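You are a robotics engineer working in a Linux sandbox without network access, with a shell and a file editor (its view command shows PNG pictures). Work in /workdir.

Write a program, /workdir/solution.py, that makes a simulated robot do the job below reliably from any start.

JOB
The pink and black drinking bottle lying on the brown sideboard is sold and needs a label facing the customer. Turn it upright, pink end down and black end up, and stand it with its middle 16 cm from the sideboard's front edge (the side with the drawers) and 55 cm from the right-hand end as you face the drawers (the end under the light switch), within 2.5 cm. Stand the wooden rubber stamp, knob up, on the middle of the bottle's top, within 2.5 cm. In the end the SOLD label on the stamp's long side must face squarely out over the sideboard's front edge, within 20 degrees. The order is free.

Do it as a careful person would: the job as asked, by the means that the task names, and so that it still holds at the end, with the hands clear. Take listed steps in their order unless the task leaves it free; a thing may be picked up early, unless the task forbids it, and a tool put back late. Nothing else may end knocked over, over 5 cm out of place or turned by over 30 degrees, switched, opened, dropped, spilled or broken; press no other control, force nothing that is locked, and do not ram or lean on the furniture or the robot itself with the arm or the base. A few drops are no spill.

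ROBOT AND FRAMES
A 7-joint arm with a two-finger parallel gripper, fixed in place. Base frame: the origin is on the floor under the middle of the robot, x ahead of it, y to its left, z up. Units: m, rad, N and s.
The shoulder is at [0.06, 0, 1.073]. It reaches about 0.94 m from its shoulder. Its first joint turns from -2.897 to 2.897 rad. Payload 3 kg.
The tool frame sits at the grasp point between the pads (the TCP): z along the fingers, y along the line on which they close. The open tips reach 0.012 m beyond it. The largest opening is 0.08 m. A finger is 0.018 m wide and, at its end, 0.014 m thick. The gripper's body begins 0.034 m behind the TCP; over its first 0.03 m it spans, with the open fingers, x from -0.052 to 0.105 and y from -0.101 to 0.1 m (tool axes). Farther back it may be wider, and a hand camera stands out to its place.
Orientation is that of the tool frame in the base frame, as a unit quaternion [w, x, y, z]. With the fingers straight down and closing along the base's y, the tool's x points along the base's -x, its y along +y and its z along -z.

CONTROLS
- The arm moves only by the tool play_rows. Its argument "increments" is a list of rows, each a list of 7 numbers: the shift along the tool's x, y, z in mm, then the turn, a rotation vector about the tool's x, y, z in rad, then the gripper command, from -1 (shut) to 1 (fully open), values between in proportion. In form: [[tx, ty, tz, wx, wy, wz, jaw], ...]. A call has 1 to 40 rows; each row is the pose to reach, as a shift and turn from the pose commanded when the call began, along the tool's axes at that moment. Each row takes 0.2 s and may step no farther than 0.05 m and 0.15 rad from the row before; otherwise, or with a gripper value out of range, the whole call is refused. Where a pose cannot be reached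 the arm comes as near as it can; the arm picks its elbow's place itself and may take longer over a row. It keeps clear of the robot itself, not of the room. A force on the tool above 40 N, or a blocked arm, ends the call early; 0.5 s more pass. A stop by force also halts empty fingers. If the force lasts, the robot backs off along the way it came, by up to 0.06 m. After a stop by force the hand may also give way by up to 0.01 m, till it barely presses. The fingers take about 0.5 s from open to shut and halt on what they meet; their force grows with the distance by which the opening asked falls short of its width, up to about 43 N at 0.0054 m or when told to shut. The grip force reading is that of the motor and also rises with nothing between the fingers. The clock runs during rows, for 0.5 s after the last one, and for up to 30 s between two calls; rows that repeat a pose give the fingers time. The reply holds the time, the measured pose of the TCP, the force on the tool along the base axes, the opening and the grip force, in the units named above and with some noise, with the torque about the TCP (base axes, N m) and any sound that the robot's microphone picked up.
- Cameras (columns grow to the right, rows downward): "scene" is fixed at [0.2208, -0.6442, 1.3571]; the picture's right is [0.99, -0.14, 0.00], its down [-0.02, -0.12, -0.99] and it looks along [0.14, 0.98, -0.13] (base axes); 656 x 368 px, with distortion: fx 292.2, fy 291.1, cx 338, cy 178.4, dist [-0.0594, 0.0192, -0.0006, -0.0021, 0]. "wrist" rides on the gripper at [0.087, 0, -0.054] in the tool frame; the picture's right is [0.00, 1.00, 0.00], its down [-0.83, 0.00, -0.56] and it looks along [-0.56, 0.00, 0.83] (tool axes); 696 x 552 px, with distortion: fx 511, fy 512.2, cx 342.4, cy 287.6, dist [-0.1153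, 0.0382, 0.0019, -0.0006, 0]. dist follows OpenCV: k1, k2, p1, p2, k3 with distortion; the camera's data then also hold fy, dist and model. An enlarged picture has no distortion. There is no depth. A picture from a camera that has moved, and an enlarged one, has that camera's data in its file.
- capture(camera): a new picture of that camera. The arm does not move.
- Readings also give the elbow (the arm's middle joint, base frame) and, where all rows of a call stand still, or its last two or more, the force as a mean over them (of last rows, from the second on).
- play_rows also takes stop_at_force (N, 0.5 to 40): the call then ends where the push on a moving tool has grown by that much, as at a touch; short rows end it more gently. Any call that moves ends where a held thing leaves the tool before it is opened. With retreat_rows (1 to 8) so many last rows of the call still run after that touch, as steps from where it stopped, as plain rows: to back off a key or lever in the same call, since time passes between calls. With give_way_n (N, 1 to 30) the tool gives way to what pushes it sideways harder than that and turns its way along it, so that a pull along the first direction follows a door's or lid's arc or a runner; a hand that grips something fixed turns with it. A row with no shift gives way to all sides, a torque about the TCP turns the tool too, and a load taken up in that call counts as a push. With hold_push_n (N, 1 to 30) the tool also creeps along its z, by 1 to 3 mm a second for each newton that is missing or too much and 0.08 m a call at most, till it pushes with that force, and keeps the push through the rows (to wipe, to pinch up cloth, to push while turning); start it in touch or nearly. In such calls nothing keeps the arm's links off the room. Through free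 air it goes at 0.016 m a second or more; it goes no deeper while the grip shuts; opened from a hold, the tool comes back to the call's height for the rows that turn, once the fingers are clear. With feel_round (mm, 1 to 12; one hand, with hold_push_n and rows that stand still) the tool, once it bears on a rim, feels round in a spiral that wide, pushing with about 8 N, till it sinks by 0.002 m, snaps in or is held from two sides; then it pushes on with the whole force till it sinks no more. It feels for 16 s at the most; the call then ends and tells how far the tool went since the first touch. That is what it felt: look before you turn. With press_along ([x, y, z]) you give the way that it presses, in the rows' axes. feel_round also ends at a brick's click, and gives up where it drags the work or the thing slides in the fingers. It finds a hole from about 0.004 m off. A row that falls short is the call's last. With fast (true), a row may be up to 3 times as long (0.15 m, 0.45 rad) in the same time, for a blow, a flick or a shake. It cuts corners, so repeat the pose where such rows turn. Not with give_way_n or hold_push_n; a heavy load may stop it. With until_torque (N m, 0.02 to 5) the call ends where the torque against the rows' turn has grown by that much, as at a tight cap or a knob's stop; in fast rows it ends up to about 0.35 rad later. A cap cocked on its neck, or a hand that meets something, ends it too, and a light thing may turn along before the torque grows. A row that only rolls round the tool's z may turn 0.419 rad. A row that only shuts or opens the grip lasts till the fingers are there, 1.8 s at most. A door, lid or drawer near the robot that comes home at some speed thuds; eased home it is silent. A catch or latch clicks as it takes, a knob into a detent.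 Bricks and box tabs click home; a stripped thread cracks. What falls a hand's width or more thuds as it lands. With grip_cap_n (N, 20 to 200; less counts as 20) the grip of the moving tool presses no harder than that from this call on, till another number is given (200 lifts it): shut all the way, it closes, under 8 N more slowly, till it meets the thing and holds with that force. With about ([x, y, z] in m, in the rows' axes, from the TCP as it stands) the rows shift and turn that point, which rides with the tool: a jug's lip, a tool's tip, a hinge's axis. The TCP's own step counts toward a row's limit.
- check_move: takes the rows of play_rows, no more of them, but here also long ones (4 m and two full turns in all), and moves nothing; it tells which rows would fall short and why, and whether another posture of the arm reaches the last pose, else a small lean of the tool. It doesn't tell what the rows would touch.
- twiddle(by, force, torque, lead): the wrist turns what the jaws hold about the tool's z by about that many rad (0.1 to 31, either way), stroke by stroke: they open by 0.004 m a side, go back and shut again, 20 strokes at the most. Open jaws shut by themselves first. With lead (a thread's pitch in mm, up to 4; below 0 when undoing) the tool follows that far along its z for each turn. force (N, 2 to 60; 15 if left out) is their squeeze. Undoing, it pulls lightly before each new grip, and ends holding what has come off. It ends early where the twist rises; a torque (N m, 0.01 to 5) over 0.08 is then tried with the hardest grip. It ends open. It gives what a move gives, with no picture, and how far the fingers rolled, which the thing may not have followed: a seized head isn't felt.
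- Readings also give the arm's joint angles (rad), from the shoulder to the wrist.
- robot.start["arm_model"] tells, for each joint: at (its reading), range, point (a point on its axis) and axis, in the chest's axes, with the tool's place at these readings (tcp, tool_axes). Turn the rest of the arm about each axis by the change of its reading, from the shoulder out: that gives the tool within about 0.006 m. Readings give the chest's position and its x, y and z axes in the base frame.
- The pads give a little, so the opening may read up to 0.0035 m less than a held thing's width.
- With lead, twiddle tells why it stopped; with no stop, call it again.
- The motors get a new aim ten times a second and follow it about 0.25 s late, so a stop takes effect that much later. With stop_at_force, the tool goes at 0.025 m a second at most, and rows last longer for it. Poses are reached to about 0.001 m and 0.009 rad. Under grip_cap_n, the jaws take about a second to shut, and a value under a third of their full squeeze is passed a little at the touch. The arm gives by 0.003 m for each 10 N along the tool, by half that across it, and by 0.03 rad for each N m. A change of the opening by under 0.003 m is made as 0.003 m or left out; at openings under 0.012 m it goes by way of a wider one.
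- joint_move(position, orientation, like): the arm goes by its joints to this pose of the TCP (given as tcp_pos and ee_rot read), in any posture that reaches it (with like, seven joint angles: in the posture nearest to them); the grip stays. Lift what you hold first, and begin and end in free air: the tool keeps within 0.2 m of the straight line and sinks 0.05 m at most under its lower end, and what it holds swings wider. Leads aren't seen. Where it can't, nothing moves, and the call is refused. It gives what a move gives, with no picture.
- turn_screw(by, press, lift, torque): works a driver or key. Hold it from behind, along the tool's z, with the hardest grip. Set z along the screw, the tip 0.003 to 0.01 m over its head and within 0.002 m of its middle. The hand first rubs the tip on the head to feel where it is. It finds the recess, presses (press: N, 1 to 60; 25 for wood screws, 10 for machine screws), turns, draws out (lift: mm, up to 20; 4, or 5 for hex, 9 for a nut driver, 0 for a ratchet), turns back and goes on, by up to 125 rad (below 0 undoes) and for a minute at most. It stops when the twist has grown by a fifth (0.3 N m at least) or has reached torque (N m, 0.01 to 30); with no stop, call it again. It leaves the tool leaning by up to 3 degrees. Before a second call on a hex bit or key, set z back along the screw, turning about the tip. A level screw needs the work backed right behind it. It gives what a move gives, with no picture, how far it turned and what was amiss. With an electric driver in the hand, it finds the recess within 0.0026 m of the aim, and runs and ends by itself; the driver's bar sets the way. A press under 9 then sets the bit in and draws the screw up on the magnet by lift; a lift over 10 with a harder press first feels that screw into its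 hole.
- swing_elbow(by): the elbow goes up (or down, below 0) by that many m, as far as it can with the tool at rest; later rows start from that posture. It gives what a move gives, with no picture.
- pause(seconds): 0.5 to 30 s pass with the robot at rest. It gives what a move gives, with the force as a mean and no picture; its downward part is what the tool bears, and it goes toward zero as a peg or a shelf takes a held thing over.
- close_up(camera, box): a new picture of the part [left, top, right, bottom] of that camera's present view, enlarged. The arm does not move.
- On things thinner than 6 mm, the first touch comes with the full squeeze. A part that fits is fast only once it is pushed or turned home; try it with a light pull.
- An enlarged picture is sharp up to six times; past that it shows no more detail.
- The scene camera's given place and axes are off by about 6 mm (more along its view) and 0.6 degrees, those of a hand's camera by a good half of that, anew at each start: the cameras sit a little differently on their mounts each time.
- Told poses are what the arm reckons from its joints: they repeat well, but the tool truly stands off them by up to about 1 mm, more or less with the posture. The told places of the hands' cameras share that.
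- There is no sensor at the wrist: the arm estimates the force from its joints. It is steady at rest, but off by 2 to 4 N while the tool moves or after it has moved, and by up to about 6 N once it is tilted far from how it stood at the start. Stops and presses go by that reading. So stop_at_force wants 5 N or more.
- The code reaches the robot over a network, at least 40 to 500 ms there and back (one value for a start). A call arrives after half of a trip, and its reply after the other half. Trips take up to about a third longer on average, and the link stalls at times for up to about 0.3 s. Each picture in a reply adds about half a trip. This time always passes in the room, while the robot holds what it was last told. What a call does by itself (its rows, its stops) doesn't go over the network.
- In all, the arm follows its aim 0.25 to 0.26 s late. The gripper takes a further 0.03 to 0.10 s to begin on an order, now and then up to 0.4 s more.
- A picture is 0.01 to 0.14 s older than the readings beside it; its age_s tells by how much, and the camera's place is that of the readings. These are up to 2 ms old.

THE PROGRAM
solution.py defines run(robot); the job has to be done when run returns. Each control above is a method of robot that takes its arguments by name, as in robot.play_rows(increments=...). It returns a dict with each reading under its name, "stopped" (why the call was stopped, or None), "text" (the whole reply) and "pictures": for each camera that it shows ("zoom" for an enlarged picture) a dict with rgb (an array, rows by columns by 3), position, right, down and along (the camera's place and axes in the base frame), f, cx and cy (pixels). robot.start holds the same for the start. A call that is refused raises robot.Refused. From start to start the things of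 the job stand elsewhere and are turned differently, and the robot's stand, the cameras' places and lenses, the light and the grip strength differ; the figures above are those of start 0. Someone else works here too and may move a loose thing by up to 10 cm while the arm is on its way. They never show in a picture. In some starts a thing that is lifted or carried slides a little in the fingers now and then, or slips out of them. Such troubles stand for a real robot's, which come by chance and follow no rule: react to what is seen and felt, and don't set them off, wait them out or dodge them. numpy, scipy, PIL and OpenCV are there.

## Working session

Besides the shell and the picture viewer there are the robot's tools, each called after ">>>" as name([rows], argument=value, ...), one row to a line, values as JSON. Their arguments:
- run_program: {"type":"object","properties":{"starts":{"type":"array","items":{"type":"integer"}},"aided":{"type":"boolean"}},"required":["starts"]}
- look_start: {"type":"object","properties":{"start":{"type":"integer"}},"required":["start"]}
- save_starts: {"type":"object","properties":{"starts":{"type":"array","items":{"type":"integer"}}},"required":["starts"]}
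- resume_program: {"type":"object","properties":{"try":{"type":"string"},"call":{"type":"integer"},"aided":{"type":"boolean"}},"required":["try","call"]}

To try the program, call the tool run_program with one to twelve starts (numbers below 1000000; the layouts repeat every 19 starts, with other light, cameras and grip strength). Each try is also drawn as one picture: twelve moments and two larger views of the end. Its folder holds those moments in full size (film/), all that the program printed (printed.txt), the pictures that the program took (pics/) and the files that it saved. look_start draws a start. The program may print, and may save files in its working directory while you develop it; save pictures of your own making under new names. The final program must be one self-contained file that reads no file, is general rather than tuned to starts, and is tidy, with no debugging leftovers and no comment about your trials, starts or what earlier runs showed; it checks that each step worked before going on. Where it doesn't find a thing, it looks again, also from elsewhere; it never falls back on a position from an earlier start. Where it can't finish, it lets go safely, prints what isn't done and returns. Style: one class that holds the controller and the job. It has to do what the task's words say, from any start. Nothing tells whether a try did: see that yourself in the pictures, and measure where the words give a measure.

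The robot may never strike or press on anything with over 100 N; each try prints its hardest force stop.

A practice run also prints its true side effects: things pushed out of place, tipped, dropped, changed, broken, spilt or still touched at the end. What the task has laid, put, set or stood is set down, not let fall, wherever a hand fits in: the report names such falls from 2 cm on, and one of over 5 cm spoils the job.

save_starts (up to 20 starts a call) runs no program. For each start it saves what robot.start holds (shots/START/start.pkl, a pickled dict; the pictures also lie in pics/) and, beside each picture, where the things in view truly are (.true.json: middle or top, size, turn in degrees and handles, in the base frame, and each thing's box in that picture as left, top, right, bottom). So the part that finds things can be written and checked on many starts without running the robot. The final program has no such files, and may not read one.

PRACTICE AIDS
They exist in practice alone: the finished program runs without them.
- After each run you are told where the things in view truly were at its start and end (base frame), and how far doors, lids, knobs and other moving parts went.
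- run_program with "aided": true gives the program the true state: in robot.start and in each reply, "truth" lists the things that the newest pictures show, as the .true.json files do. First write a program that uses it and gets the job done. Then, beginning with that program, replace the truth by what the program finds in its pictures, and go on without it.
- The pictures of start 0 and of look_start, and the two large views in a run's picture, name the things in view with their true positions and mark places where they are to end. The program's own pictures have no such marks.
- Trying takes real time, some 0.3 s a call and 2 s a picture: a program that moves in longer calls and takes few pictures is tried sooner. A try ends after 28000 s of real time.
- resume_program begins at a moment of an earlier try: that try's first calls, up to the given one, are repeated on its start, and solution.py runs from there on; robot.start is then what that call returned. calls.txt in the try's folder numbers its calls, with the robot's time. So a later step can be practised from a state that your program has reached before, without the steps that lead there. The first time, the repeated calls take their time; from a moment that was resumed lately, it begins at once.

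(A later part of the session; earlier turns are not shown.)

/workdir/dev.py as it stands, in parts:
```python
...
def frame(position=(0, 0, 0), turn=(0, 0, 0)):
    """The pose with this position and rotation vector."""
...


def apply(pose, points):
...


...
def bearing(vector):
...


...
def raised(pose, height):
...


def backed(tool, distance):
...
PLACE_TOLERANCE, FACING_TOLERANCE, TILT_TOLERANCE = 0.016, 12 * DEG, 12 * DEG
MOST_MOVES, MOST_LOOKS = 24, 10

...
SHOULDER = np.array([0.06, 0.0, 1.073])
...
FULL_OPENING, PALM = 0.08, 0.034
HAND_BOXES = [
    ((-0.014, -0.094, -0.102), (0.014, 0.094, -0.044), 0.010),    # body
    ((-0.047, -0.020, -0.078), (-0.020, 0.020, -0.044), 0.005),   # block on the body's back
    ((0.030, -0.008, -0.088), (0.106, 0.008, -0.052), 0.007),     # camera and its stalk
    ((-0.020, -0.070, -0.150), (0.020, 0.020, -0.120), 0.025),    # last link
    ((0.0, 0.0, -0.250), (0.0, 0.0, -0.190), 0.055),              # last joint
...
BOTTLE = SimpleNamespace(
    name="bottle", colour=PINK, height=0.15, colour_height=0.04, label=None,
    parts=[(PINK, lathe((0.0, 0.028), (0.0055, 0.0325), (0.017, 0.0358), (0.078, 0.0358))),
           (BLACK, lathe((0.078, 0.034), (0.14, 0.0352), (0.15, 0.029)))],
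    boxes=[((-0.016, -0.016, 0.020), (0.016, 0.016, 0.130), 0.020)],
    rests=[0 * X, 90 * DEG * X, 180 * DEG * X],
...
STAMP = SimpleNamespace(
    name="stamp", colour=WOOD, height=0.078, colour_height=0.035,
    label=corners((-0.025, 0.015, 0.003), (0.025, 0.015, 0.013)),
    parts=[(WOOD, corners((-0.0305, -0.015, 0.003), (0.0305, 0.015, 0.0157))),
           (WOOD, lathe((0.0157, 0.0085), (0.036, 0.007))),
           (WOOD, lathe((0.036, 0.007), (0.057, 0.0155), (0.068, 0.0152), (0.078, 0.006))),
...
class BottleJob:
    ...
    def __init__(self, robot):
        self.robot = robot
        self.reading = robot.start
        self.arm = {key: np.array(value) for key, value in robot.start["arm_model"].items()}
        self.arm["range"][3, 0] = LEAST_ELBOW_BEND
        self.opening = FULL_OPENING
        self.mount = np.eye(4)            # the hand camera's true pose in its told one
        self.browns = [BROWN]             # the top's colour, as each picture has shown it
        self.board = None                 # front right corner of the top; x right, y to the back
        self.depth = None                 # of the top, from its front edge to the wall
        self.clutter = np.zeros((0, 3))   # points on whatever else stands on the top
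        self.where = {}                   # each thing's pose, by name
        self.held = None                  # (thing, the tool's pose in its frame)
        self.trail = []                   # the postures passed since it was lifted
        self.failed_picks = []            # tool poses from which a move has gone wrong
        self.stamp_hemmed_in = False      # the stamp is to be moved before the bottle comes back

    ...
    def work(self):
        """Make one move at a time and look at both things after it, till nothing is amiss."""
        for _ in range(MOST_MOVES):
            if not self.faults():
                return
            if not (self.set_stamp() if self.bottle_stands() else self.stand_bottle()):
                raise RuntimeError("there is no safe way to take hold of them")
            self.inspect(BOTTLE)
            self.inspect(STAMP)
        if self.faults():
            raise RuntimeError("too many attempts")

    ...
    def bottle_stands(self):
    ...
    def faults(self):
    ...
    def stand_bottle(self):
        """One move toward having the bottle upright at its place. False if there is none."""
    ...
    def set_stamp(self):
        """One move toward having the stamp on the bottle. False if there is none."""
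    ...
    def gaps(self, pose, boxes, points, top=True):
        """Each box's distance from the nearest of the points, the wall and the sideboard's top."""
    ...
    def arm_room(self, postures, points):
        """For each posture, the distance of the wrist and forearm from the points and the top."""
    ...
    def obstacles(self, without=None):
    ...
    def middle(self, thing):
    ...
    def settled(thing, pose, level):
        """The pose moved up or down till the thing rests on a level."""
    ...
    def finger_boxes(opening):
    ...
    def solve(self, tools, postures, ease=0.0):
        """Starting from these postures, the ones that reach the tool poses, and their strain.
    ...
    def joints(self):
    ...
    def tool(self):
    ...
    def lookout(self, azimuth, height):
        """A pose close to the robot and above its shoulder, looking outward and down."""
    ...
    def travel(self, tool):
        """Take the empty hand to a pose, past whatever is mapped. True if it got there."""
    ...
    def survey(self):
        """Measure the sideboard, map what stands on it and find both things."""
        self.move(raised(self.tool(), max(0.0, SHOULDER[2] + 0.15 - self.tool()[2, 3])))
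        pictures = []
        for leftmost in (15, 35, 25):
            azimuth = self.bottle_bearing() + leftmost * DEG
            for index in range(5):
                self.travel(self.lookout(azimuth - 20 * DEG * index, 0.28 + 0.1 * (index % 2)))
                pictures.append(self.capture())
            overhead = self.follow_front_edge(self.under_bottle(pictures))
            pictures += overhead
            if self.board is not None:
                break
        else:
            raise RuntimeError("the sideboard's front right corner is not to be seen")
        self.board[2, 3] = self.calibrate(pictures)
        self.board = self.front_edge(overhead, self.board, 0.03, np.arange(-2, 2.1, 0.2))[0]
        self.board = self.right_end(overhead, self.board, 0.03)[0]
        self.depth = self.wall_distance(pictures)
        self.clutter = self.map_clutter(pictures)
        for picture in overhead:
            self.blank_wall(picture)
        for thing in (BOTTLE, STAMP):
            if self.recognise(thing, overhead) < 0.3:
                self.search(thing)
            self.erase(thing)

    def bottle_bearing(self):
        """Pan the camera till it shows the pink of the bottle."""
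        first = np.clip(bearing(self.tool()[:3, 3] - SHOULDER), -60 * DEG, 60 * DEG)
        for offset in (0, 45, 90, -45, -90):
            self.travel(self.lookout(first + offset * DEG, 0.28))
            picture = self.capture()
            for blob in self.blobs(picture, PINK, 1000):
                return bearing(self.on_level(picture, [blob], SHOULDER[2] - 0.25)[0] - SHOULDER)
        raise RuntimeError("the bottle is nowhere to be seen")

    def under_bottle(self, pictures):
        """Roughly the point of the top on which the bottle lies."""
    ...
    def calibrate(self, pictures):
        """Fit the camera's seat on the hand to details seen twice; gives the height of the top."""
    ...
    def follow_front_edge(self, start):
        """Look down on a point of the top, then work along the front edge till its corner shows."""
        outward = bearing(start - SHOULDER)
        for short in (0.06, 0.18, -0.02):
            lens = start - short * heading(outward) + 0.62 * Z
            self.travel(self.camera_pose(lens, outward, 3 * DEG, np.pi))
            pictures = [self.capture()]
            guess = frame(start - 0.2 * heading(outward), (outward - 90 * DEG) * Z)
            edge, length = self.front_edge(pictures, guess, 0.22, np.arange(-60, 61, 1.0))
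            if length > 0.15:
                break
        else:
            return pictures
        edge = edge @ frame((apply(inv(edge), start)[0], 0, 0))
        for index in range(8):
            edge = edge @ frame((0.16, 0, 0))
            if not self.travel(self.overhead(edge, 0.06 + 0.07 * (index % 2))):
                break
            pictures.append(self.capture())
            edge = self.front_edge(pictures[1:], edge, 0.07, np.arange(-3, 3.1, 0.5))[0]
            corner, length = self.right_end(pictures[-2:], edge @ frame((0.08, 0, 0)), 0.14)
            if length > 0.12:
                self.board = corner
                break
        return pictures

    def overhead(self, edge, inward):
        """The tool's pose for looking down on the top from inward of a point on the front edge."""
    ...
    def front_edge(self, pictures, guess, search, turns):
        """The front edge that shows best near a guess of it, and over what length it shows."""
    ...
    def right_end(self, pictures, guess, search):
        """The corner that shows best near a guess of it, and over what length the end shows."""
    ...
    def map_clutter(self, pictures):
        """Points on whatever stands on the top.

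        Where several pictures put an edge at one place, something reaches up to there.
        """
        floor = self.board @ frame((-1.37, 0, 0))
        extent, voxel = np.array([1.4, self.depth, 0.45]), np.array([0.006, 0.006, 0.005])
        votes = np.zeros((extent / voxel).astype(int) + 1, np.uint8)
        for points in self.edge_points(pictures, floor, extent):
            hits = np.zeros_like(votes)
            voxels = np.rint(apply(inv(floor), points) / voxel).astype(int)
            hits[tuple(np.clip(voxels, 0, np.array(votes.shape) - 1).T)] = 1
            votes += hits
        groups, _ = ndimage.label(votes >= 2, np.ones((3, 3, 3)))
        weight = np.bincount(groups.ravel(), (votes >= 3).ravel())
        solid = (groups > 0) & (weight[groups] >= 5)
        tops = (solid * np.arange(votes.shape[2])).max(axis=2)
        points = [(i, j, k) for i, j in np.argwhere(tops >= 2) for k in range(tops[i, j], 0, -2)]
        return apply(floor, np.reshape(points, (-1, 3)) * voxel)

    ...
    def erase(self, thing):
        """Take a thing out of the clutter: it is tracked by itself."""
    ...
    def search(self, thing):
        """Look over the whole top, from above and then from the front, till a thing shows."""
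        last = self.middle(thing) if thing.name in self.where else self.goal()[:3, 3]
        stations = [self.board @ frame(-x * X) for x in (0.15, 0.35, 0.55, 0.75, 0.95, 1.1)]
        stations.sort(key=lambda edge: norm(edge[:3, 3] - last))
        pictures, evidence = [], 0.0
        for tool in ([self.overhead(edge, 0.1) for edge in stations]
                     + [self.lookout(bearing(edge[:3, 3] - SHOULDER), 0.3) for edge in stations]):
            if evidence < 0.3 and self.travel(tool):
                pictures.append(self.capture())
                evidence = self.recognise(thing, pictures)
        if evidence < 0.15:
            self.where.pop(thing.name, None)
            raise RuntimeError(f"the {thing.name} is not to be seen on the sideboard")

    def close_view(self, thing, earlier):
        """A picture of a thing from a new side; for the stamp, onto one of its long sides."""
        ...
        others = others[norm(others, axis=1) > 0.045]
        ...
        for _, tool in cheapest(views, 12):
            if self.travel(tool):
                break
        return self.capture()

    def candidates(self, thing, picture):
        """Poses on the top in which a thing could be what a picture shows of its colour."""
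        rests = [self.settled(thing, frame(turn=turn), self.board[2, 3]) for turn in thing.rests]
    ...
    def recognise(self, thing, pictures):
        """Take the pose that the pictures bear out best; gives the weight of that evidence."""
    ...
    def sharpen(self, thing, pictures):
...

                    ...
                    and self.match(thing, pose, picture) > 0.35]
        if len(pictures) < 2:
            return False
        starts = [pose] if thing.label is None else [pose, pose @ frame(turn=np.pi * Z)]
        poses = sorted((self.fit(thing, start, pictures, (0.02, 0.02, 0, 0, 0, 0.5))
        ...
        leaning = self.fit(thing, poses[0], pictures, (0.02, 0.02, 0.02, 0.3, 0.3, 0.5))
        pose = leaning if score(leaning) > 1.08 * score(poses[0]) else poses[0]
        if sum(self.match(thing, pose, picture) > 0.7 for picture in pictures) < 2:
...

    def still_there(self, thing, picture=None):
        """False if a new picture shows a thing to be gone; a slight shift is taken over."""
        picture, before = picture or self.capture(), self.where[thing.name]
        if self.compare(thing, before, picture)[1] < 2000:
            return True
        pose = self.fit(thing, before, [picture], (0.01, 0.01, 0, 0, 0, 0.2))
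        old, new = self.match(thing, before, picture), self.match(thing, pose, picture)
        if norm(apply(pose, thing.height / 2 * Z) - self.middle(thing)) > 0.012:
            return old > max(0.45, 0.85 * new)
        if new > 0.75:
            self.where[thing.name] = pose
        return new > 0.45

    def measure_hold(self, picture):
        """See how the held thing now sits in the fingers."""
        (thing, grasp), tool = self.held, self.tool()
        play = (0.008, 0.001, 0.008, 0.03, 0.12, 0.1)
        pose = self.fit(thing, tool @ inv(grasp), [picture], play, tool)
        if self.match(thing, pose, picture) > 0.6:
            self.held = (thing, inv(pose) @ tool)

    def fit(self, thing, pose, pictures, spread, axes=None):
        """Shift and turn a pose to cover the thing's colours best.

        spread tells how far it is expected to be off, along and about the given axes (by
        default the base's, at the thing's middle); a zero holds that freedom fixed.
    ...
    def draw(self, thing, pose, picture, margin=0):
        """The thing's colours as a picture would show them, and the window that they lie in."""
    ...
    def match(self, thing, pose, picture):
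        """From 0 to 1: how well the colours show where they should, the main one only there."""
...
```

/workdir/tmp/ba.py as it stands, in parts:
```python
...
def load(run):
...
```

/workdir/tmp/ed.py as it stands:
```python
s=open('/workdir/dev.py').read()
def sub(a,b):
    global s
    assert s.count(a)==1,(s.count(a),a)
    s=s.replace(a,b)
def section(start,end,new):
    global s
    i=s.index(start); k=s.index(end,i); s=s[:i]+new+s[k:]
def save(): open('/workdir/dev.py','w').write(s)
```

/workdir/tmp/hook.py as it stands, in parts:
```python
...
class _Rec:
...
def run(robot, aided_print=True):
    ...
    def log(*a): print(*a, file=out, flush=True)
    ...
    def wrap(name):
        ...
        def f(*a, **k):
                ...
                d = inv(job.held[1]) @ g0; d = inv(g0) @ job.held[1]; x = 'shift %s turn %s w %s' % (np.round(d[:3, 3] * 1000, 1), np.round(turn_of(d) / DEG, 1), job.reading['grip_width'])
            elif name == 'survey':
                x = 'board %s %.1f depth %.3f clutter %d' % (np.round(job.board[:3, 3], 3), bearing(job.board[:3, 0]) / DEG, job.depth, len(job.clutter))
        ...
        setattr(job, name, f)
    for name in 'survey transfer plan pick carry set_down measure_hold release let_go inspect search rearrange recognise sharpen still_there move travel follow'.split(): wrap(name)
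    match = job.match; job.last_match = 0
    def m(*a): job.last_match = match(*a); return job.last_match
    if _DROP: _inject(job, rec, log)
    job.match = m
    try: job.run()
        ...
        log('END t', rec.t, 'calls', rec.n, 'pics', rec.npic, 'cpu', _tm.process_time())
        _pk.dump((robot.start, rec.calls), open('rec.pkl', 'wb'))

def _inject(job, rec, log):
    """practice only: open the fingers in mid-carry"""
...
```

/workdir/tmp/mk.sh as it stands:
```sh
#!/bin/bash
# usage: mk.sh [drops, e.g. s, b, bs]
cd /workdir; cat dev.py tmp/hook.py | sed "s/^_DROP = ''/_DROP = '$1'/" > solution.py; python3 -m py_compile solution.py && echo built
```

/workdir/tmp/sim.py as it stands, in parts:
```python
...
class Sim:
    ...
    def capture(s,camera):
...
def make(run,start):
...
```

View /workdir/tmp/v.png

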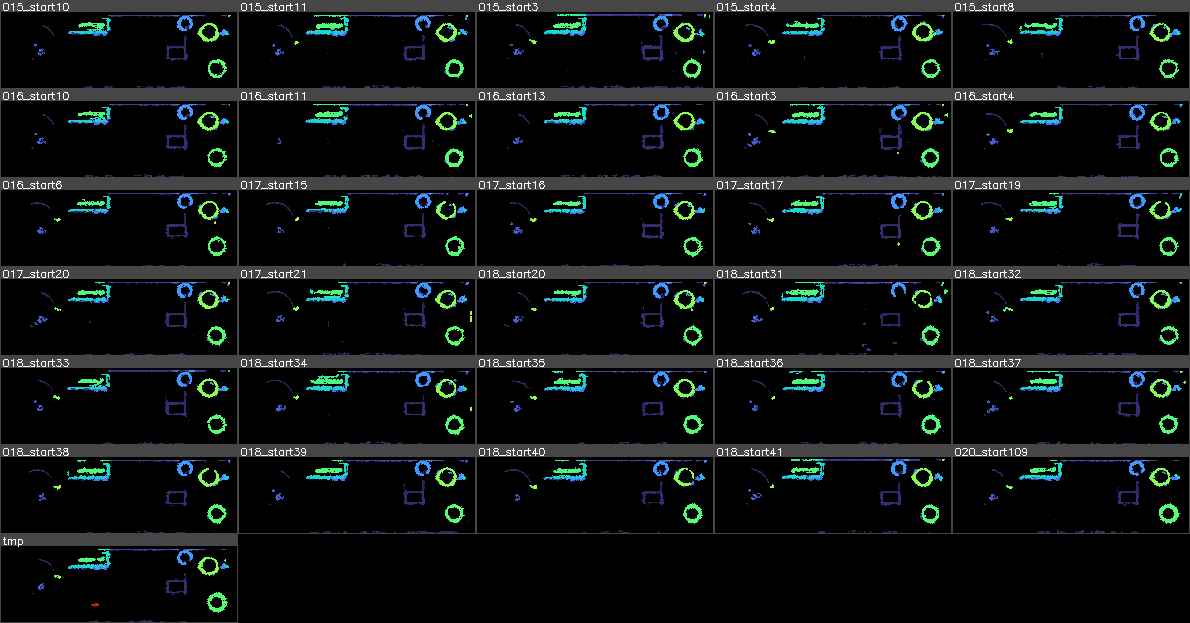

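```bash
cd /workdir && grep -c "still_there False" runs/01[3-8]_*/log.txt | grep -v ":0"; grep -h "still_there False" runs/01[5-8]_*/log.txt | cut -c1-140 | head -30
```

```text
runs/013_start9/log.txt:11
runs/014_start2/log.txt:1
runs/015_start10/log.txt:20
runs/015_start11/log.txt:21
runs/015_start3/log.txt:22
runs/015_start4/log.txt:21
runs/015_start8/log.txt:1
   < still_there False stamp [0.482 0.458 0.824] tilt 106 yaw 47 err [-2. -2.  1.] truth tilt 107 yaw -132.0 m0.74 pic 43 cpu 0.1
   < still_there False stamp [0.453 0.446 0.824] tilt 106 yaw 73 err [-31. -14.   1.] truth tilt 107 yaw -132.0 m0.79 pic 49 cpu 0.1
   < still_there False stamp [0.463 0.439 0.824] tilt 106 yaw 43 err [-21. -21.   1.] truth tilt 107 yaw -132.0 m0.84 pic 55 cpu 0.1
   < still_there False stamp [0.452 0.446 0.824] tilt 106 yaw 74 err [-32. -14.   1.] truth tilt 107 yaw -132.0 m0.79 pic 61 cpu 0.1
   < still_there False stamp [0.442 0.444 0.824] tilt 106 yaw 99 err [-42. -16.   1.] truth tilt 107 yaw -132.0 m0.77 pic 67 cpu 0.1
   < still_there False stamp [0.482 0.459 0.824] tilt 106 yaw 48 err [-2. -1.  1.] truth tilt 107 yaw -132.0 m0.75 pic 73 cpu 0.1
   < still_there False stamp [0.45  0.446 0.824] tilt 106 yaw 80 err [-34. -14.   1.] truth tilt 107 yaw -132.0 m0.75 pic 79 cpu 0.1
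   < still_there False stamp [0.463 0.44  0.824] tilt 106 yaw 43 err [-21. -20.   1.] truth tilt 107 yaw -132.0 m0.84 pic 85 cpu 0.1
   < still_there False stamp [0.449 0.445 0.824] tilt 106 yaw 79 err [-35. -15.   1.] truth tilt 107 yaw -132.0 m0.75 pic 91 cpu 0.1
   < still_there False stamp [0.45  0.445 0.824] tilt 106 yaw 80 err [-34. -15.   1.] truth tilt 107 yaw -132.0 m0.75 pic 97 cpu 0.1
   < still_there False stamp [0.452 0.448 0.824] tilt 106 yaw 80 err [-32. -12.   1.] truth tilt 107 yaw -132.0 m0.75 pic 103 cpu 0.1
   < still_there False stamp [0.442 0.445 0.824] tilt 106 yaw 101 err [-42. -15.   1.] truth tilt 107 yaw -132.0 m0.78 pic 109 cpu 0.1
   < still_there False stamp [0.464 0.44  0.824] tilt 106 yaw 42 err [-20. -20.   1.] truth tilt 107 yaw -132.0 m0.84 pic 115 cpu 0.1
   < still_there False stamp [0.483 0.458 0.824] tilt 106 yaw 48 err [-1. -2.  1.] truth tilt 107 yaw -132.0 m0.75 pic 121 cpu 0.1
   < still_there False stamp [0.463 0.439 0.824] tilt 106 yaw 42 err [-21. -21.   1.] truth tilt 107 yaw -132.0 m0.85 pic 127 cpu 0.1
   < still_there False stamp [0.443 0.446 0.824] tilt 106 yaw 102 err [-41. -14.   1.] truth tilt 107 yaw -132.0 m0.80 pic 133 cpu 0.1
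   < still_there False stamp [0.482 0.459 0.824] tilt 106 yaw 48 err [-2. -1.  1.] truth tilt 107 yaw -132.0 m0.74 pic 139 cpu 0.1
   < still_there False stamp [0.442 0.444 0.824] tilt 106 yaw 102 err [-42. -16.   1.] truth tilt 107 yaw -132.0 m0.80 pic 145 cpu 0.2
   < still_there False stamp [0.464 0.439 0.824] tilt 106 yaw 40 err [-20. -21.   1.] truth tilt 107 yaw -132.0 m0.83 pic 151 cpu 0.1
   < still_there False stamp [0.462 0.438 0.824] tilt 106 yaw 43 err [-22. -22.   1.] truth tilt 107 yaw -132.0 m0.85 pic 157 cpu 0.1
   < still_there False bottle [0.423 0.522 0.876] tilt 0 yaw -164 err [1. 1. 1.] truth tilt 0 yaw 125.0 m0.00 pic 34 cpu 0.0
   < still_there False bottle [0.423 0.523 0.876] tilt 0 yaw -138 err [1. 2. 1.] truth tilt 0 yaw 125.0 m0.00 pic 41 cpu 0.0
   < still_there False bottle [0.423 0.522 0.876] tilt 0 yaw -155 err [1. 1. 1.] truth tilt 0 yaw 125.0 m0.00 pic 48 cpu 0.0
   < still_there False bottle [0.423 0.522 0.876] tilt 0 yaw -171 err [1. 1. 1.] truth tilt 0 yaw 125.0 m0.00 pic 55 cpu 0.0
   < still_there False bottle [0.423 0.522 0.876] tilt 0 yaw -149 err [1. 1. 1.] truth tilt 0 yaw 125.0 m0.00 pic 62 cpu 0.0
   < still_there False bottle [0.422 0.523 0.876] tilt 0 yaw -157 err [0. 2. 1.] truth tilt 0 yaw 125.0 m0.00 pic 69 cpu 0.0
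   < still_there False bottle [0.423 0.523 0.876] tilt 0 yaw -156 err [1. 2. 1.] truth tilt 0 yaw 125.0 m0.00 pic 76 cpu 0.0
   < still_there False bottle [0.423 0.523 0.876] tilt 0 yaw -149 err [1. 2. 1.] truth tilt 0 yaw 125.0 m0.00 pic 83 cpu 0.0
   < still_there False bottle [0.422 0.523 0.876] tilt 0 yaw -154 err [0. 2. 1.] truth tilt 0 yaw 125.0 m0.00 pic 90 cpu 0.0
   < still_there False bottle [0.423 0.523 0.876] tilt 0 yaw -136 err [1. 2. 1.] truth tilt 0 yaw 125.0 m0.00 pic 97 cpu 0.0
```

```bash
cd /workdir/tmp && cat > t9.py <<'EOF'
from sim import *
st,_=pickle.load(open('/workdir/runs/020_start109/rec.pkl','rb')); _=None
r,j=make('019_start109',st)
j.mount,j.board,j.depth,j.clutter,j.where,j.browns,j.reading,r.k=pickle.load(open('/workdir/tmp/s109.pkl','rb')); r.r=j.reading
j.stand_bottle()
T=j.tool(); print(T[:3,3], j.joints()); pts=j.obstacles()
boxes=HAND_BOXES+j.finger_boxes(FULL_OPENING)
for d in (0,0.02,0.05,0.1,0.15):
    print(d,'raised',np.round(j.gaps(raised(T,d),boxes,pts),3),'backed',np.round(j.gaps(backed(T,d),boxes,pts).min(),3), j.arm_room(j.solve([backed(T,d),raised(T,d)],[j.joints()]*2)[0],pts))
p=j.capture(); 
EOF
timeout 300 python3 t9.py
```

```text
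[0.32604547 0.76783754 0.90531321] [1.16339161 1.05028388 0.05190055 0.88738291 0.21563014 1.1098464  0.33371132]
0 raised [0.034 0.075 0.045 0.048 0.06  0.037 0.054 0.037 0.047] backed 0.034 [0.05302915 0.05302915]
0.02 raised [0.034 0.085 0.045 0.048 0.06  0.052 0.07  0.049 0.047] backed 0.035 [0.05803312 0.0536229 ]
0.05 raised [0.034 0.085 0.045 0.048 0.06  0.076 0.096 0.049 0.047] backed 0.035 [0.0656446  0.05460512]
0.1 raised [0.034 0.085 0.045 0.048 0.06  0.099 0.102 0.049 0.047] backed 0.035 [0.07859511 0.05660885]
0.15 raised [0.034 0.085 0.045 0.048 0.065 0.099 0.102 0.049 0.047] backed 0.037 [0.09635281 0.05567111]
```

```bash
cd /workdir && cp dev.py tmp/dev_v5.py && cat > tmp/e6.py <<'EOF'
import sys; sys.path.insert(0,'/workdir/tmp')
from ed import *
sub('MOST_MOVES, MOST_LOOKS = 24, 10','MOST_MOVES, MOST_LOOKS, MOST_SURVEYS = 24, 10, 3')
sub('''        self.stamp_hemmed_in = False ''','''        self.alarms = []                  # places from which a thing seemed to be gone
        self.stamp_hemmed_in = False ''')
sub('''        for _ in range(MOST_MOVES):
            if not self.faults():
                return
            if not (self.set_stamp() if self.bottle_stands() else self.stand_bottle()):
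                raise RuntimeError("there is no safe way to take hold of them")
''','''        surveys = 1
        for _ in range(MOST_MOVES):
            if not self.faults():
                return
            if not (self.set_stamp() if self.bottle_stands() else self.stand_bottle()):
                if surveys == MOST_SURVEYS:
                    raise RuntimeError("there is no safe way to take hold of them")
                surveys += 1
                self.survey()
''')
sub('''            overhead = self.follow_front_edge(self.under_bottle(pictures))
            pictures += overhead
            if self.board is not None:
                break
        else:
            raise RuntimeError("the sideboard's front right corner is not to be seen")
        self.board[2, 3] = self.calibrate(pictures)
        self.board = self.front_edge(overhead, self.board, 0.03, np.arange(-2, 2.1, 0.2))[0]
        self.board = self.right_end(overhead, self.board, 0.03)[0]
''','''            corner, overhead = self.follow_front_edge(self.under_bottle(pictures))
            pictures += overhead
            if corner is not None:
                break
        else:
            raise RuntimeError("the sideboard's front right corner is not to be seen")
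        corner[2, 3] = self.calibrate(pictures)
        corner = self.front_edge(overhead, corner, 0.03, np.arange(-2, 2.1, 0.2))[0]
        self.board = self.right_end(overhead, corner, 0.03)[0]
''')
sub('''        """Look down on a point of the top, then work along the front edge till its corner shows."""
''','''        """Look down on a point of the top, then work along the front edge till its corner shows.

        Gives that corner, or None, and the pictures taken.
        """
''')
sub('''        else:
            return pictures
        edge = edge @''','''        else:
            return None, pictures
        edge = edge @''')
sub('''            if length > 0.12:
                self.board = corner
                break
        return pictures
''','''            if length > 0.12:
                return corner, pictures
        return None, pictures
''')
sub('''        Where several pictures put an edge at one place, something reaches up to there.
''','''        Where several pictures put an edge at one place, something reaches up to there. Higher
        than half the camera's height, too few of them overlap to tell.
''')
sub('np.array([1.4, self.depth, 0.45])','np.array([1.4, self.depth, 0.29])')
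sub('''            if self.travel(tool):
                break
        return self.capture()
''','''            if self.travel(tool):
                break
        else:
            self.travel(self.lookout(bearing(target - SHOULDER), 0.2))
        return self.capture()
''')
sub('''        if len(pictures) < 2:
            return False
        starts =''','''        if not any(norm((a.told - b.told)[:3, 3]) > 0.05 for a, b in combinations(pictures, 2)):
            return False
        starts =''')
sub('''        pose = leaning if score''','''        sunk = (self.settled(thing, leaning, self.board[2, 3]) - leaning)[2, 3]
        leaning = raised(leaning, max(sunk, 0.0))
        pose = leaning if score''')
section('    def still_there(self','    def measure_hold','''    def still_there(self, thing, picture=None):
        """False if a new picture shows a thing to be gone.

        Where it has seemed so before and the thing was found there after all, it is trusted.
        """
        if self.shows_in_place(thing, picture or self.capture()):
            return True
        self.alarms.append(self.middle(thing))
        return any(norm(place - self.alarms[-1]) < 0.008 for place in self.alarms[:-1])

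    def shows_in_place(self, thing, picture):
        """Whether a picture agrees with a thing's pose; a slight shift is taken over."""
        before = self.where[thing.name]
        canvas, old = self.draw(thing, before, picture)[0], self.match(thing, before, picture)
        if np.count_nonzero(canvas == thing.colour) < 2000:
            return np.count_nonzero(canvas) < 2000 or old > 0.3
        pose = self.fit(thing, before, [picture], (0.01, 0.01, 0, 0, 0, 0.2))
        new = self.match(thing, pose, picture)
        if norm(apply(pose, thing.height / 2 * Z) - self.middle(thing)) > 0.012:
            return old > max(0.45, 0.85 * new)
        if new > 0.75:
            self.where[thing.name] = pose
        return new > 0.45

''')
save()
EOF
python3 tmp/e6.py && python3 -m py_compile dev.py && awk 'length>100' dev.py; cd tmp; timeout 300 python3 t5.py | cut -c1-120; timeout 300 python3 t6.py | uniq -c | head -12
```

```text
survey 12 [0.73068127 0.1260065  0.79940324] 0.438 14381 [0.31362704 0.78119135 0.83520324] [(0.27, -0.02, 4.1), [np.flo
      2 route  True [0.3136 0.7812 0.8352] [-0.73  -0.684  0.   ] pic 12
      1 plan bottle True [0.3136 0.7812 0.8352] [-0.73  -0.684  0.   ] pic 12
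      1    (picture 13 is off by 0.104)
      1 still_there bottle True [0.3136 0.7812 0.8352] [-0.73  -0.684  0.   ] pic 13
      1    (picture 14 is off by 0.052)
      1 still_there bottle True [0.3136 0.7812 0.8352] [-0.73  -0.684  0.   ] pic 14
      1 pick bottle False [0.3136 0.7812 0.8352] [-0.73  -0.684  0.   ] pic 14
      1 route  True [0.3136 0.7812 0.8352] [-0.73  -0.684  0.   ] pic 14
      1 travel  True [0.3136 0.7812 0.8352] [-0.73  -0.684  0.   ] pic 14
      1    (picture 15 is off by 0.122)
      1 recognise bottle 0.18691144986558927 [0.3152 0.7802 0.8352] [-0.704 -0.71   0.   ] pic 15
      1 sharpen bottle False [0.3152 0.7802 0.8352] [-0.704 -0.71   0.   ] pic 15
```

```bash
cd /workdir && python3 - <<'EOF'
p='/workdir/tmp/hook.py'; s=open(p).read()
s=s.replace("    if _DROP: _inject(job, rec, log)\n","""    if 'r' in _DROP:
        for nm in ('stand_bottle', 'set_stamp'):
            def once(nm=nm, g=getattr(job, nm)):
                setattr(job, nm, g); log('FORCED NO PLAN', nm); return False
            setattr(job, nm, once)
    elif _DROP: _inject(job, rec, log)
""")
s=s.replace("        _pk.dump((robot.start, rec.calls), open('rec.pkl', 'wb'))","        if rec.npic < 60: _pk.dump((robot.start, rec.calls), open('rec.pkl', 'wb'))")
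open(p,'w').write(s)
EOF
tmp/mk.sh r; df -h /workdir | tail -1; cat tmp/sum.py
```

```text
built
/dev/vda        252G  5.5G   76G   7% /
import sys,glob,re,pickle,numpy as np
U=np.array([1,-1,0])/2**.5;V=np.array([1,1,0])/2**.5
for d in sorted(glob.glob('/workdir/runs/%s_*'%sys.argv[1]),key=lambda d:int(d.split('start')[1])):
    L=open(d+'/log.txt').read().split('\n'); n=int(d.split('start')[1])
    ev=[]
    for l in L:
        s=l.strip()
        if s.startswith('< plan'):
            m=re.search(r'pick \[(.*?)\] place \[(.*?)\]',s)
            if m:
                a,b=[np.array(x.split(),float) for x in m.groups()]; ev.append('[%.0f/%.0f>%.0f/%.0f]'%(np.hypot(*a[:2]),a[2],np.hypot(*b[:2]),b[2]))
            else: ev.append('NOPLAN')
        elif s.startswith('> transfer'): ev.append(s.split()[2][0].upper())
        elif s.startswith('check:'): ev.append('c')
        elif s.startswith('< measure_hold'):
            m=re.search(r'shift \[(.*?)\] turn \[(.*?)\] w (\S+) m(\S+)',s); ev.append('h(%.0f,%.0f,w%.0f,%s)'%(np.linalg.norm(np.array(m[1].split(),float)),np.linalg.norm(np.array(m[2].split(),float)),float(m[3])*1000,m[4]))
        elif s.startswith('< sharpen False'): ev.append('.')
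        elif re.match(r'< (pick|set_down|still_there|sharpen|travel|follow) False',s): ev.append('!'+s.split()[1])
        elif re.match(r'> (search|rearrange|let_go)',s): ev.append(s.split()[1].upper())
        elif s.startswith('stop') and 'as much as was asked' not in s: ev.append('STOP:'+s[5:50])
        elif s.startswith(('THUD','REFUSED','Traceback','INJECT')): ev.append(s[:40])
        elif s.startswith('< recognise 0.0'): ev.append('!rec')
        elif s.startswith('END'): ev.append('t'+s.split()[2])
    lo=min([float(x) for l in L if ('sharpen True' in l or 'still_there True' in l) for x in re.findall(r' m(\d\.\d+)',l)] or [0])
    print(n,'L%d'%(n%19),' '.join(ev).replace('c c','cc').replace('c c','cc'),'lo',lo,open(d+'/printed.txt').read().strip()[:200])
```

>>> run_program(starts=[109,42,43], aided=true)

```text
start 109: the program ran to its end; ended at 327 s after 225 calls; force stops 0; side effects: none; picture: runs/021_start109/film.png
truly, at the start (base frame, m): child flask middle [0.315, 0.781, 0.836], turned 135.0 degrees; sideboard top top [0.421, 0.747, 0.8], turned -45.0 degrees; rubber stamp middle [0.698, 0.4, 0.839], turned -115.0 degrees
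truly, at the end (base frame, m): child flask middle [0.454, 0.63, 0.875], turned 111.0 degrees; sideboard top top [0.421, 0.747, 0.8], turned -45.0 degrees; rubber stamp middle [0.453, 0.63, 0.989], turned -45.0 degrees
truly, parts that move: radio tuning knob turns from 0 (shut) to 270 (open) degrees: 0 at the start, 0 to 0 on the way, 0 at the end; radio volume knob turns from 0 (shut) to 270 (open) degrees: 0 at the start, 0 to 0 on the way, 0 at the end; top sideboard drawer slides from 0 (shut) to 328 (open) mm: 0 at the start, 0 to 0 on the way, 0 at the end; right sideboard door turns from 0 (shut) to 108 (open) degrees: 0 at the start, 0 to 0 on the way, 0 at the end

start 42: the program ran to its end; ended at 337 s after 214 calls; force stops 0; side effects: none; picture: runs/021_start42/film.png
truly, at the start (base frame, m): child flask middle [0.315, 0.711, 0.836], turned 135.0 degrees; sideboard top top [0.421, 0.676, 0.8], turned -45.0 degrees; rubber stamp middle [0.617, 0.3, 0.839], turned -115.0 degrees
truly, at the end (base frame, m): child flask middle [0.456, 0.56, 0.875], turned 111.0 degrees; sideboard top top [0.421, 0.676, 0.8], turned -45.0 degrees; rubber stamp middle [0.456, 0.562, 0.989], turned -44.0 degrees
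truly, parts that move: top sideboard drawer slides from 0 (shut) to 328 (open) mm: 0 at the start, 0 to 0 on the way, 0 at the end; radio tuning knob turns from 0 (shut) to 270 (open) degrees: 0 at the start, 0 to 0 on the way, 0 at the end; radio volume knob turns from 0 (shut) to 270 (open) degrees: 0 at the start, 0 to 0 on the way, 0 at the end; rechargeable desk fan vanes turns from 0 (shut) to 180 (open) degrees: 0 at the start, 0 to 0 on the way, 0 at the end; second socket switch turns from -7 (shut) to 7 (open) degrees: 7 at the start, 7 to 7 on the way, 7 at the end; right sideboard door turns from 0 (shut) to 108 (open) degrees: 0 at the start, 0 to 0 on the way, 0 at the end

start 43: the program ran to its end; ended at 298 s after 221 calls; force stops 0; side effects: none; picture: runs/021_start43/film.png
truly, at the start (base frame, m): child flask middle [0.315, 0.64, 0.836], turned 135.0 degrees; sideboard top top [0.421, 0.605, 0.8], turned -45.0 degrees; rubber stamp middle [0.515, 0.249, 0.839], turned -115.0 degrees
truly, at the end (base frame, m): child flask middle [0.455, 0.489, 0.875], turned 112.0 degrees; sideboard top top [0.421, 0.605, 0.8], turned -45.0 degrees; rubber stamp middle [0.456, 0.492, 0.989], turned -44.0 degrees
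truly, parts that move: radio tuning knob turns from 0 (shut) to 270 (open) degrees: 0 at the start, 0 to 0 on the way, 0 at the end; radio volume knob turns from 0 (shut) to 270 (open) degrees: 0 at the start, 0 to 0 on the way, 0 at the end; rechargeable desk fan vanes turns from 0 (shut) to 180 (open) degrees: 0 at the start, 0 to 0 on the way, 0 at the end; top sideboard drawer slides from 0 (shut) to 328 (open) mm: 0 at the start, 0 to 0 on the way, 0 at the end; right sideboard door turns from 0 (shut) to 108 (open) degrees: 0 at the start, 0 to 0 on the way, 0 at the end
```

```bash
cd /workdir && python3 tmp/sum.py 021; grep -h "survey\|FORCED" runs/021_*/log.txt | cut -c1-120; cp dev.py solution.py
```

```text
42 L4 . . B [45/-135>45/120] h(1,1,w71,0.96) . . !rec SEARCH !rec !rec !rec !rec !rec !travel . . S [0/4>0/75] h(2,1,w25,0.95) . . t337.1 lo 0.85 
43 L5 . . B [45/-135>45/120] h(2,1,w71,0.95) . . !rec SEARCH !rec !rec !rec !rec !rec !travel . . S [30/35>30/105] h(1,2,w29,0.99) . . t298.4 lo 0.8 
109 L14 . . B [45/-135>45/120] h(1,1,w71,0.93) . . STOP:None reach [0.6254 0.4677 1.1928] [0.8, -1.8, !rec SEARCH !rec !rec !rec !travel !rec !travel . . . S [0/-40>0/30] h(2,3,w26,0.86) . . t327.4 lo 0.74 
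> survey  call 0 pic 0 t 0
< survey None board [0.732 0.125 0.801] -45.0 depth 0.438 clutter 14181  pic 12 cpu 14.0
FORCED NO PLAN stand_bottle
> survey  call 36 pic 12 t 41.6
< survey None board [0.731 0.124 0.803] -45.0 depth 0.438 clutter 14290  pic 24 cpu 11.7
FORCED NO PLAN set_stamp
> survey  call 128 pic 35 t 183.9
< survey None board [0.731 0.126 0.801] -45.0 depth 0.438 clutter 9923  pic 50 cpu 11.5
> survey  call 0 pic 0 t 0
< survey None board [0.733 0.056 0.801] -45.1 depth 0.438 clutter 13237  pic 11 cpu 13.1
FORCED NO PLAN stand_bottle
> survey  call 32 pic 11 t 40.7
< survey None board [0.732 0.056 0.8  ] -45.1 depth 0.442 clutter 13769  pic 23 cpu 11.8
FORCED NO PLAN set_stamp
> survey  call 121 pic 34 t 190.2
< survey None board [0.732 0.056 0.798] -45.2 depth 0.438 clutter 9149  pic 50 cpu 13.1
> survey  call 0 pic 0 t 0
< survey None board [ 0.732 -0.014  0.798] -45.2 depth 0.438 clutter 15039  pic 11 cpu 13.4
FORCED NO PLAN stand_bottle
> survey  call 31 pic 11 t 33.5
< survey None board [ 0.731 -0.014  0.802] -45.1 depth 0.438 clutter 15592  pic 23 cpu 13.0
FORCED NO PLAN set_stamp
> survey  call 116 pic 34 t 156.4
< survey None board [ 0.732 -0.015  0.803] -45.0 depth 0.438 clutter 10805  pic 50 cpu 12.7
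```

```bash
cd /workdir && sed -n '/FORCED NO PLAN set_stamp/,/< survey/p' runs/021_start42/log.txt | cut -c1-150; cd tmp; sed -i "s#^fs=.*#fs=sorted(glob.glob('/workdir/runs/'+sys.argv[1]+'_*/state.pkl'))+['/workdir/tmp/s109.pkl']#" t8.py; timeout 100 python3 t8.py 021; python3 - <<'EOF'
import cv2,glob,numpy as np
fs=sorted(glob.glob('/workdir/runs/021_start42/pics/*_wrist.png'))[1:]
ims=[cv2.resize(cv2.imread(f),(238,189),interpolation=cv2.INTER_AREA) for f in fs[34:49]]
a=np.vstack([np.hstack(ims[i:i+5]) for i in (0,5,10)]); b=cv2.imread('v.png')
cv2.imwrite('v.png',np.vstack([a,b[:,:a.shape[1]]]))
EOF
```

```text
FORCED NO PLAN set_stamp
> survey  call 121 pic 34 t 190.2
 < recognise 0.00 bottle [0.456 0.561 0.875] tilt 0 yaw -149 err [-0.  1.  0.] truth tilt 0 yaw 111.0 m0.94 pic 44 cpu 0.1
 > search bottle call 148 pic 44 t 226.6
  < recognise 0.00 bottle [0.456 0.561 0.875] tilt 0 yaw -149 err [-0.  1.  0.] truth tilt 0 yaw 111.0 m0.94 pic 45 cpu 0.0
  < recognise 0.00 bottle [0.456 0.561 0.875] tilt 0 yaw -149 err [-0.  1.  0.] truth tilt 0 yaw 111.0 m0.94 pic 46 cpu 0.0
  < recognise 0.00 bottle [0.456 0.561 0.875] tilt 0 yaw -149 err [-0.  1.  0.] truth tilt 0 yaw 111.0 m0.94 pic 47 cpu 0.0
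  < recognise 0.00 bottle [0.456 0.561 0.875] tilt 0 yaw -149 err [-0.  1.  0.] truth tilt 0 yaw 111.0 m0.15 pic 48 cpu 0.1
  < recognise 0.00 bottle [0.456 0.561 0.875] tilt 0 yaw -149 err [-0.  1.  0.] truth tilt 0 yaw 111.0 m0.15 pic 49 cpu 0.0
  < travel False   pic 49 cpu 0.0
  < recognise 1.52 bottle [0.457 0.562 0.873] tilt 0 yaw -158 err [ 1.  2. -2.] truth tilt 0 yaw 111.0 m0.63 pic 50 cpu 0.2
 < search None   pic 50 cpu 1.1
 < recognise 1.78 stamp [0.617 0.301 0.837] tilt 0 yaw -116 err [ 0.  1. -2.] truth tilt 0 yaw -115.0 m0.54 pic 50 cpu 2.6
< survey None board [0.732 0.056 0.798] -45.2 depth 0.438 clutter 9149  pic 50 cpu 13.1
4
```

View /workdir/tmp/v.png

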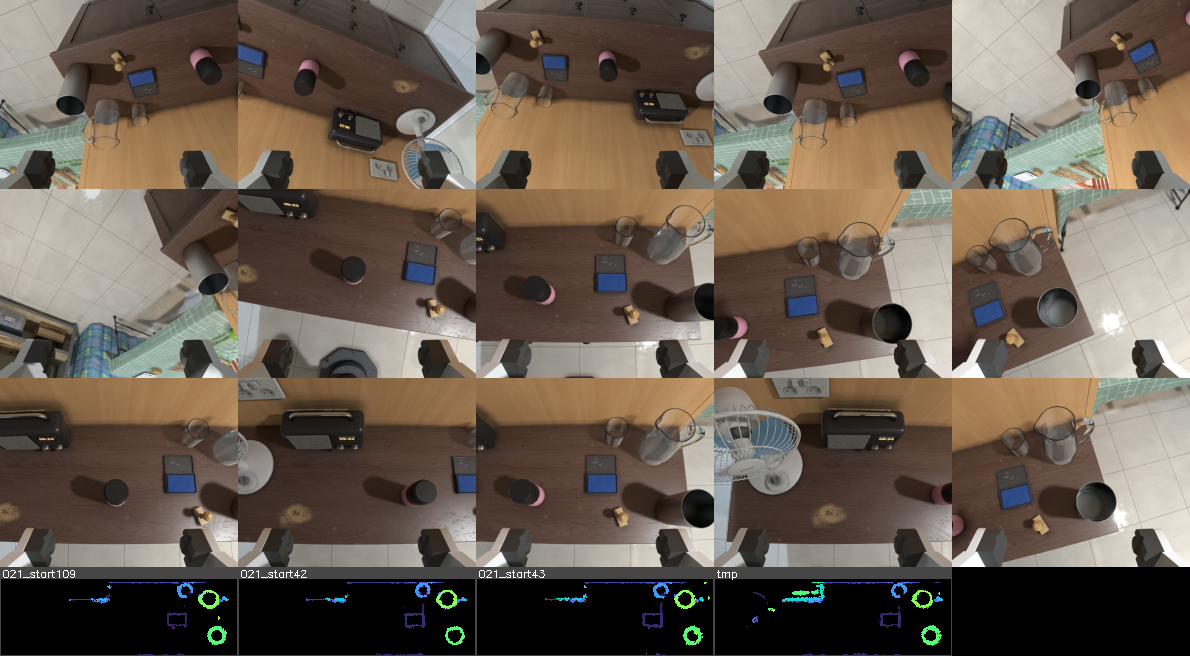

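```bash
cd /workdir && cat > tmp/e7.py <<'EOF'
import sys; sys.path.insert(0,'/workdir/tmp')
from ed import *
sub('MOST_MOVES, MOST_LOOKS, MOST_SURVEYS = 24, 10, 3','MOST_MOVES, MOST_LOOKS, MOST_REMAPS = 24, 10, 2')
sub('        surveys = 1\n','        remaps = 0\n')
sub('if surveys == MOST_SURVEYS:','if remaps == MOST_REMAPS:')
sub('''                surveys += 1
                self.survey()
''','''                remaps += 1
                self.remap()
''')
sub('''    def bottle_bearing(self):''','''    def remap(self):
        """Map the whole top afresh: something may have been moved, or made out wrongly."""
        stations = self.stations(self.board[:3, 3])
        pictures = [self.capture() for tool in stations if self.travel(tool)]
        if len(pictures) >= 0.75 * len(stations):
            self.clutter = self.map_clutter(pictures)
            for thing in (BOTTLE, STAMP):
                self.recognise(thing, pictures)
                self.erase(thing)

    def stations(self, point):
        """Poses for looking over the top, from above and then from the front, nearest first."""
        edges = [self.board @ frame(-x * X) for x in (0.15, 0.3, 0.45, 0.6, 0.75, 0.9, 1.05)]
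        edges.sort(key=lambda edge: norm(edge[:3, 3] - point))
        return ([self.overhead(edge, 0.06 + 0.07 * (i % 2)) for i, edge in enumerate(edges)]
                + [self.lookout(bearing(edge[:3, 3] - SHOULDER), 0.28 + 0.1 * (i % 2))
                   for i, edge in enumerate(edges)])

    def bottle_bearing(self):''')
sub('''        """Look over the whole top, from above and then from the front, till a thing shows."""
''','''        """Look over the whole top till a thing shows."""
''')
sub('''        stations = [self.board @ frame(-x * X) for x in (0.15, 0.35, 0.55, 0.75, 0.95, 1.1)]
        stations.sort(key=lambda edge: norm(edge[:3, 3] - last))
''','')
sub('''        for tool in ([self.overhead(edge, 0.1) for edge in stations]
                     + [self.lookout(bearing(edge[:3, 3] - SHOULDER), 0.3) for edge in stations]):
''','''        for tool in self.stations(last):
''')
save()
EOF
python3 tmp/e7.py && python3 -m py_compile dev.py && awk 'length>100' dev.py
python3 - <<'EOF'
p='/workdir/tmp/hook.py'; s=open(p).read()
s=s.replace("elif name == 'survey':","elif name in ('survey', 'remap'):").replace("in 'survey transfer plan","in 'survey remap transfer plan")
open(p,'w').write(s)
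EOF
tmp/mk.sh r
```

```text
built
```

>>> run_program(starts=[109,42,43,44], aided=true)

```text
start 109: the program ran to its end; ended at 286 s after 196 calls; force stops 0; side effects: none; picture: runs/022_start109/film.png
truly, at the start (base frame, m): child flask middle [0.315, 0.781, 0.836], turned 135.0 degrees; sideboard top top [0.421, 0.747, 0.8], turned -45.0 degrees; rubber stamp middle [0.698, 0.4, 0.839], turned -115.0 degrees
truly, at the end (base frame, m): child flask middle [0.456, 0.63, 0.875], turned 111.0 degrees; sideboard top top [0.421, 0.747, 0.8], turned -45.0 degrees; rubber stamp middle [0.457, 0.63, 0.989], turned -45.0 degrees
truly, parts that move: radio tuning knob turns from 0 (shut) to 270 (open) degrees: 0 at the start, 0 to 0 on the way, 0 at the end; radio volume knob turns from 0 (shut) to 270 (open) degrees: 0 at the start, 0 to 0 on the way, 0 at the end; top sideboard drawer slides from 0 (shut) to 328 (open) mm: 0 at the start, 0 to 0 on the way, 0 at the end; right sideboard door turns from 0 (shut) to 108 (open) degrees: 0 at the start, 0 to 0 on the way, 0 at the end

start 42: the program ran to its end; ended at 308 s after 199 calls; force stops 0; side effects: none; picture: runs/022_start42/film.png
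truly, at the start (base frame, m): child flask middle [0.315, 0.711, 0.836], turned 135.0 degrees; sideboard top top [0.421, 0.676, 0.8], turned -45.0 degrees; rubber stamp middle [0.617, 0.3, 0.839], turned -115.0 degrees
truly, at the end (base frame, m): child flask middle [0.455, 0.561, 0.875], turned 112.0 degrees; sideboard top top [0.421, 0.676, 0.8], turned -45.0 degrees; rubber stamp middle [0.455, 0.562, 0.989], turned -45.0 degrees
truly, parts that move: rechargeable desk fan vanes turns from 0 (shut) to 180 (open) degrees: 0 at the start, 0 to 0 on the way, 0 at the end; second socket switch turns from -7 (shut) to 7 (open) degrees: 7 at the start, 7 to 7 on the way, 7 at the end; socket switch turns from -7 (shut) to 7 (open) degrees: -7 at the start, -7 to -7 on the way, -7 at the end; radio tuning knob turns from 0 (shut) to 270 (open) degrees: 0 at the start, 0 to 0 on the way, 0 at the end; radio volume knob turns from 0 (shut) to 270 (open) degrees: 0 at the start, 0 to 0 on the way, 0 at the end; top sideboard drawer slides from 0 (shut) to 328 (open) mm: 0 at the start, 0 to 0 on the way, 0 at the end; right sideboard door turns from 0 (shut) to 108 (open) degrees: 0 at the start, 0 to 0 on the way, 0 at the end

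start 43: the program ran to its end; ended at 264 s after 195 calls; force stops 0; side effects: none; picture: runs/022_start43/film.png
truly, at the start (base frame, m): child flask middle [0.315, 0.64, 0.836], turned 135.0 degrees; sideboard top top [0.421, 0.605, 0.8], turned -45.0 degrees; rubber stamp middle [0.515, 0.249, 0.839], turned -115.0 degrees
truly, at the end (base frame, m): child flask middle [0.456, 0.488, 0.875], turned 112.0 degrees; sideboard top top [0.421, 0.605, 0.8], turned -45.0 degrees; rubber stamp middle [0.456, 0.488, 0.989], turned -46.0 degrees
truly, parts that move: rechargeable desk fan vanes turns from 0 (shut) to 180 (open) degrees: 0 at the start, 0 to 0 on the way, 0 at the end; second socket switch turns from -7 (shut) to 7 (open) degrees: 7 at the start, 7 to 7 on the way, 7 at the end; socket switch turns from -7 (shut) to 7 (open) degrees: -7 at the start, -7 to -7 on the way, -7 at the end; radio tuning knob turns from 0 (shut) to 270 (open) degrees: 0 at the start, 0 to 0 on the way, 0 at the end; radio volume knob turns from 0 (shut) to 270 (open) degrees: 0 at the start, 0 to 0 on the way, 0 at the end; top sideboard drawer slides from 0 (shut) to 328 (open) mm: 0 at the start, 0 to 0 on the way, 0 at the end; rechargeable desk fan speed dial turns from 0 (shut) to 120 (open) degrees: 0 at the start, 0 to 0 on the way, 0 at the end; right sideboard door turns from 0 (shut) to 108 (open) degrees: 0 at the start, 0 to 0 on the way, 0 at the end

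start 44: the program ran to its end; ended at 319 s after 213 calls; force stops 0; side effects: none; picture: runs/022_start44/film.png
truly, at the start (base frame, m): child flask middle [0.35, 0.746, 0.836], turned 135.0 degrees; sideboard top top [0.457, 0.711, 0.8], turned -45.0 degrees; rubber stamp middle [0.597, 0.563, 0.839], turned -115.0 degrees
truly, at the end (base frame, m): child flask middle [0.493, 0.591, 0.875], turned 112.0 degrees; sideboard top top [0.457, 0.711, 0.8], turned -45.0 degrees; rubber stamp middle [0.494, 0.593, 0.989], turned -46.0 degrees
truly, parts that move: light switch rocker turns from -7 (shut) to 7 (open) degrees: 7 at the start, 7 to 7 on the way, 7 at the end; second light switch rocker turns from -7 (shut) to 7 (open) degrees: 7 at the start, 7 to 7 on the way, 7 at the end; third light switch rocker turns from -7 (shut) to 7 (open) degrees: 7 at the start, 7 to 7 on the way, 7 at the end; rechargeable desk fan vanes turns from 0 (shut) to 180 (open) degrees: 0 at the start, 0 to 0 on the way, 0 at the end; second socket switch turns from -7 (shut) to 7 (open) degrees: 7 at the start, 7 to 7 on the way, 7 at the end; socket switch turns from -7 (shut) to 7 (open) degrees: -7 at the start, -7 to -7 on the way, -7 at the end; radio tuning knob turns from 0 (shut) to 270 (open) degrees: 0 at the start, 0 to 0 on the way, 0 at the end; radio volume knob turns from 0 (shut) to 270 (open) degrees: 0 at the start, 0 to 0 on the way, 0 at the end
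```

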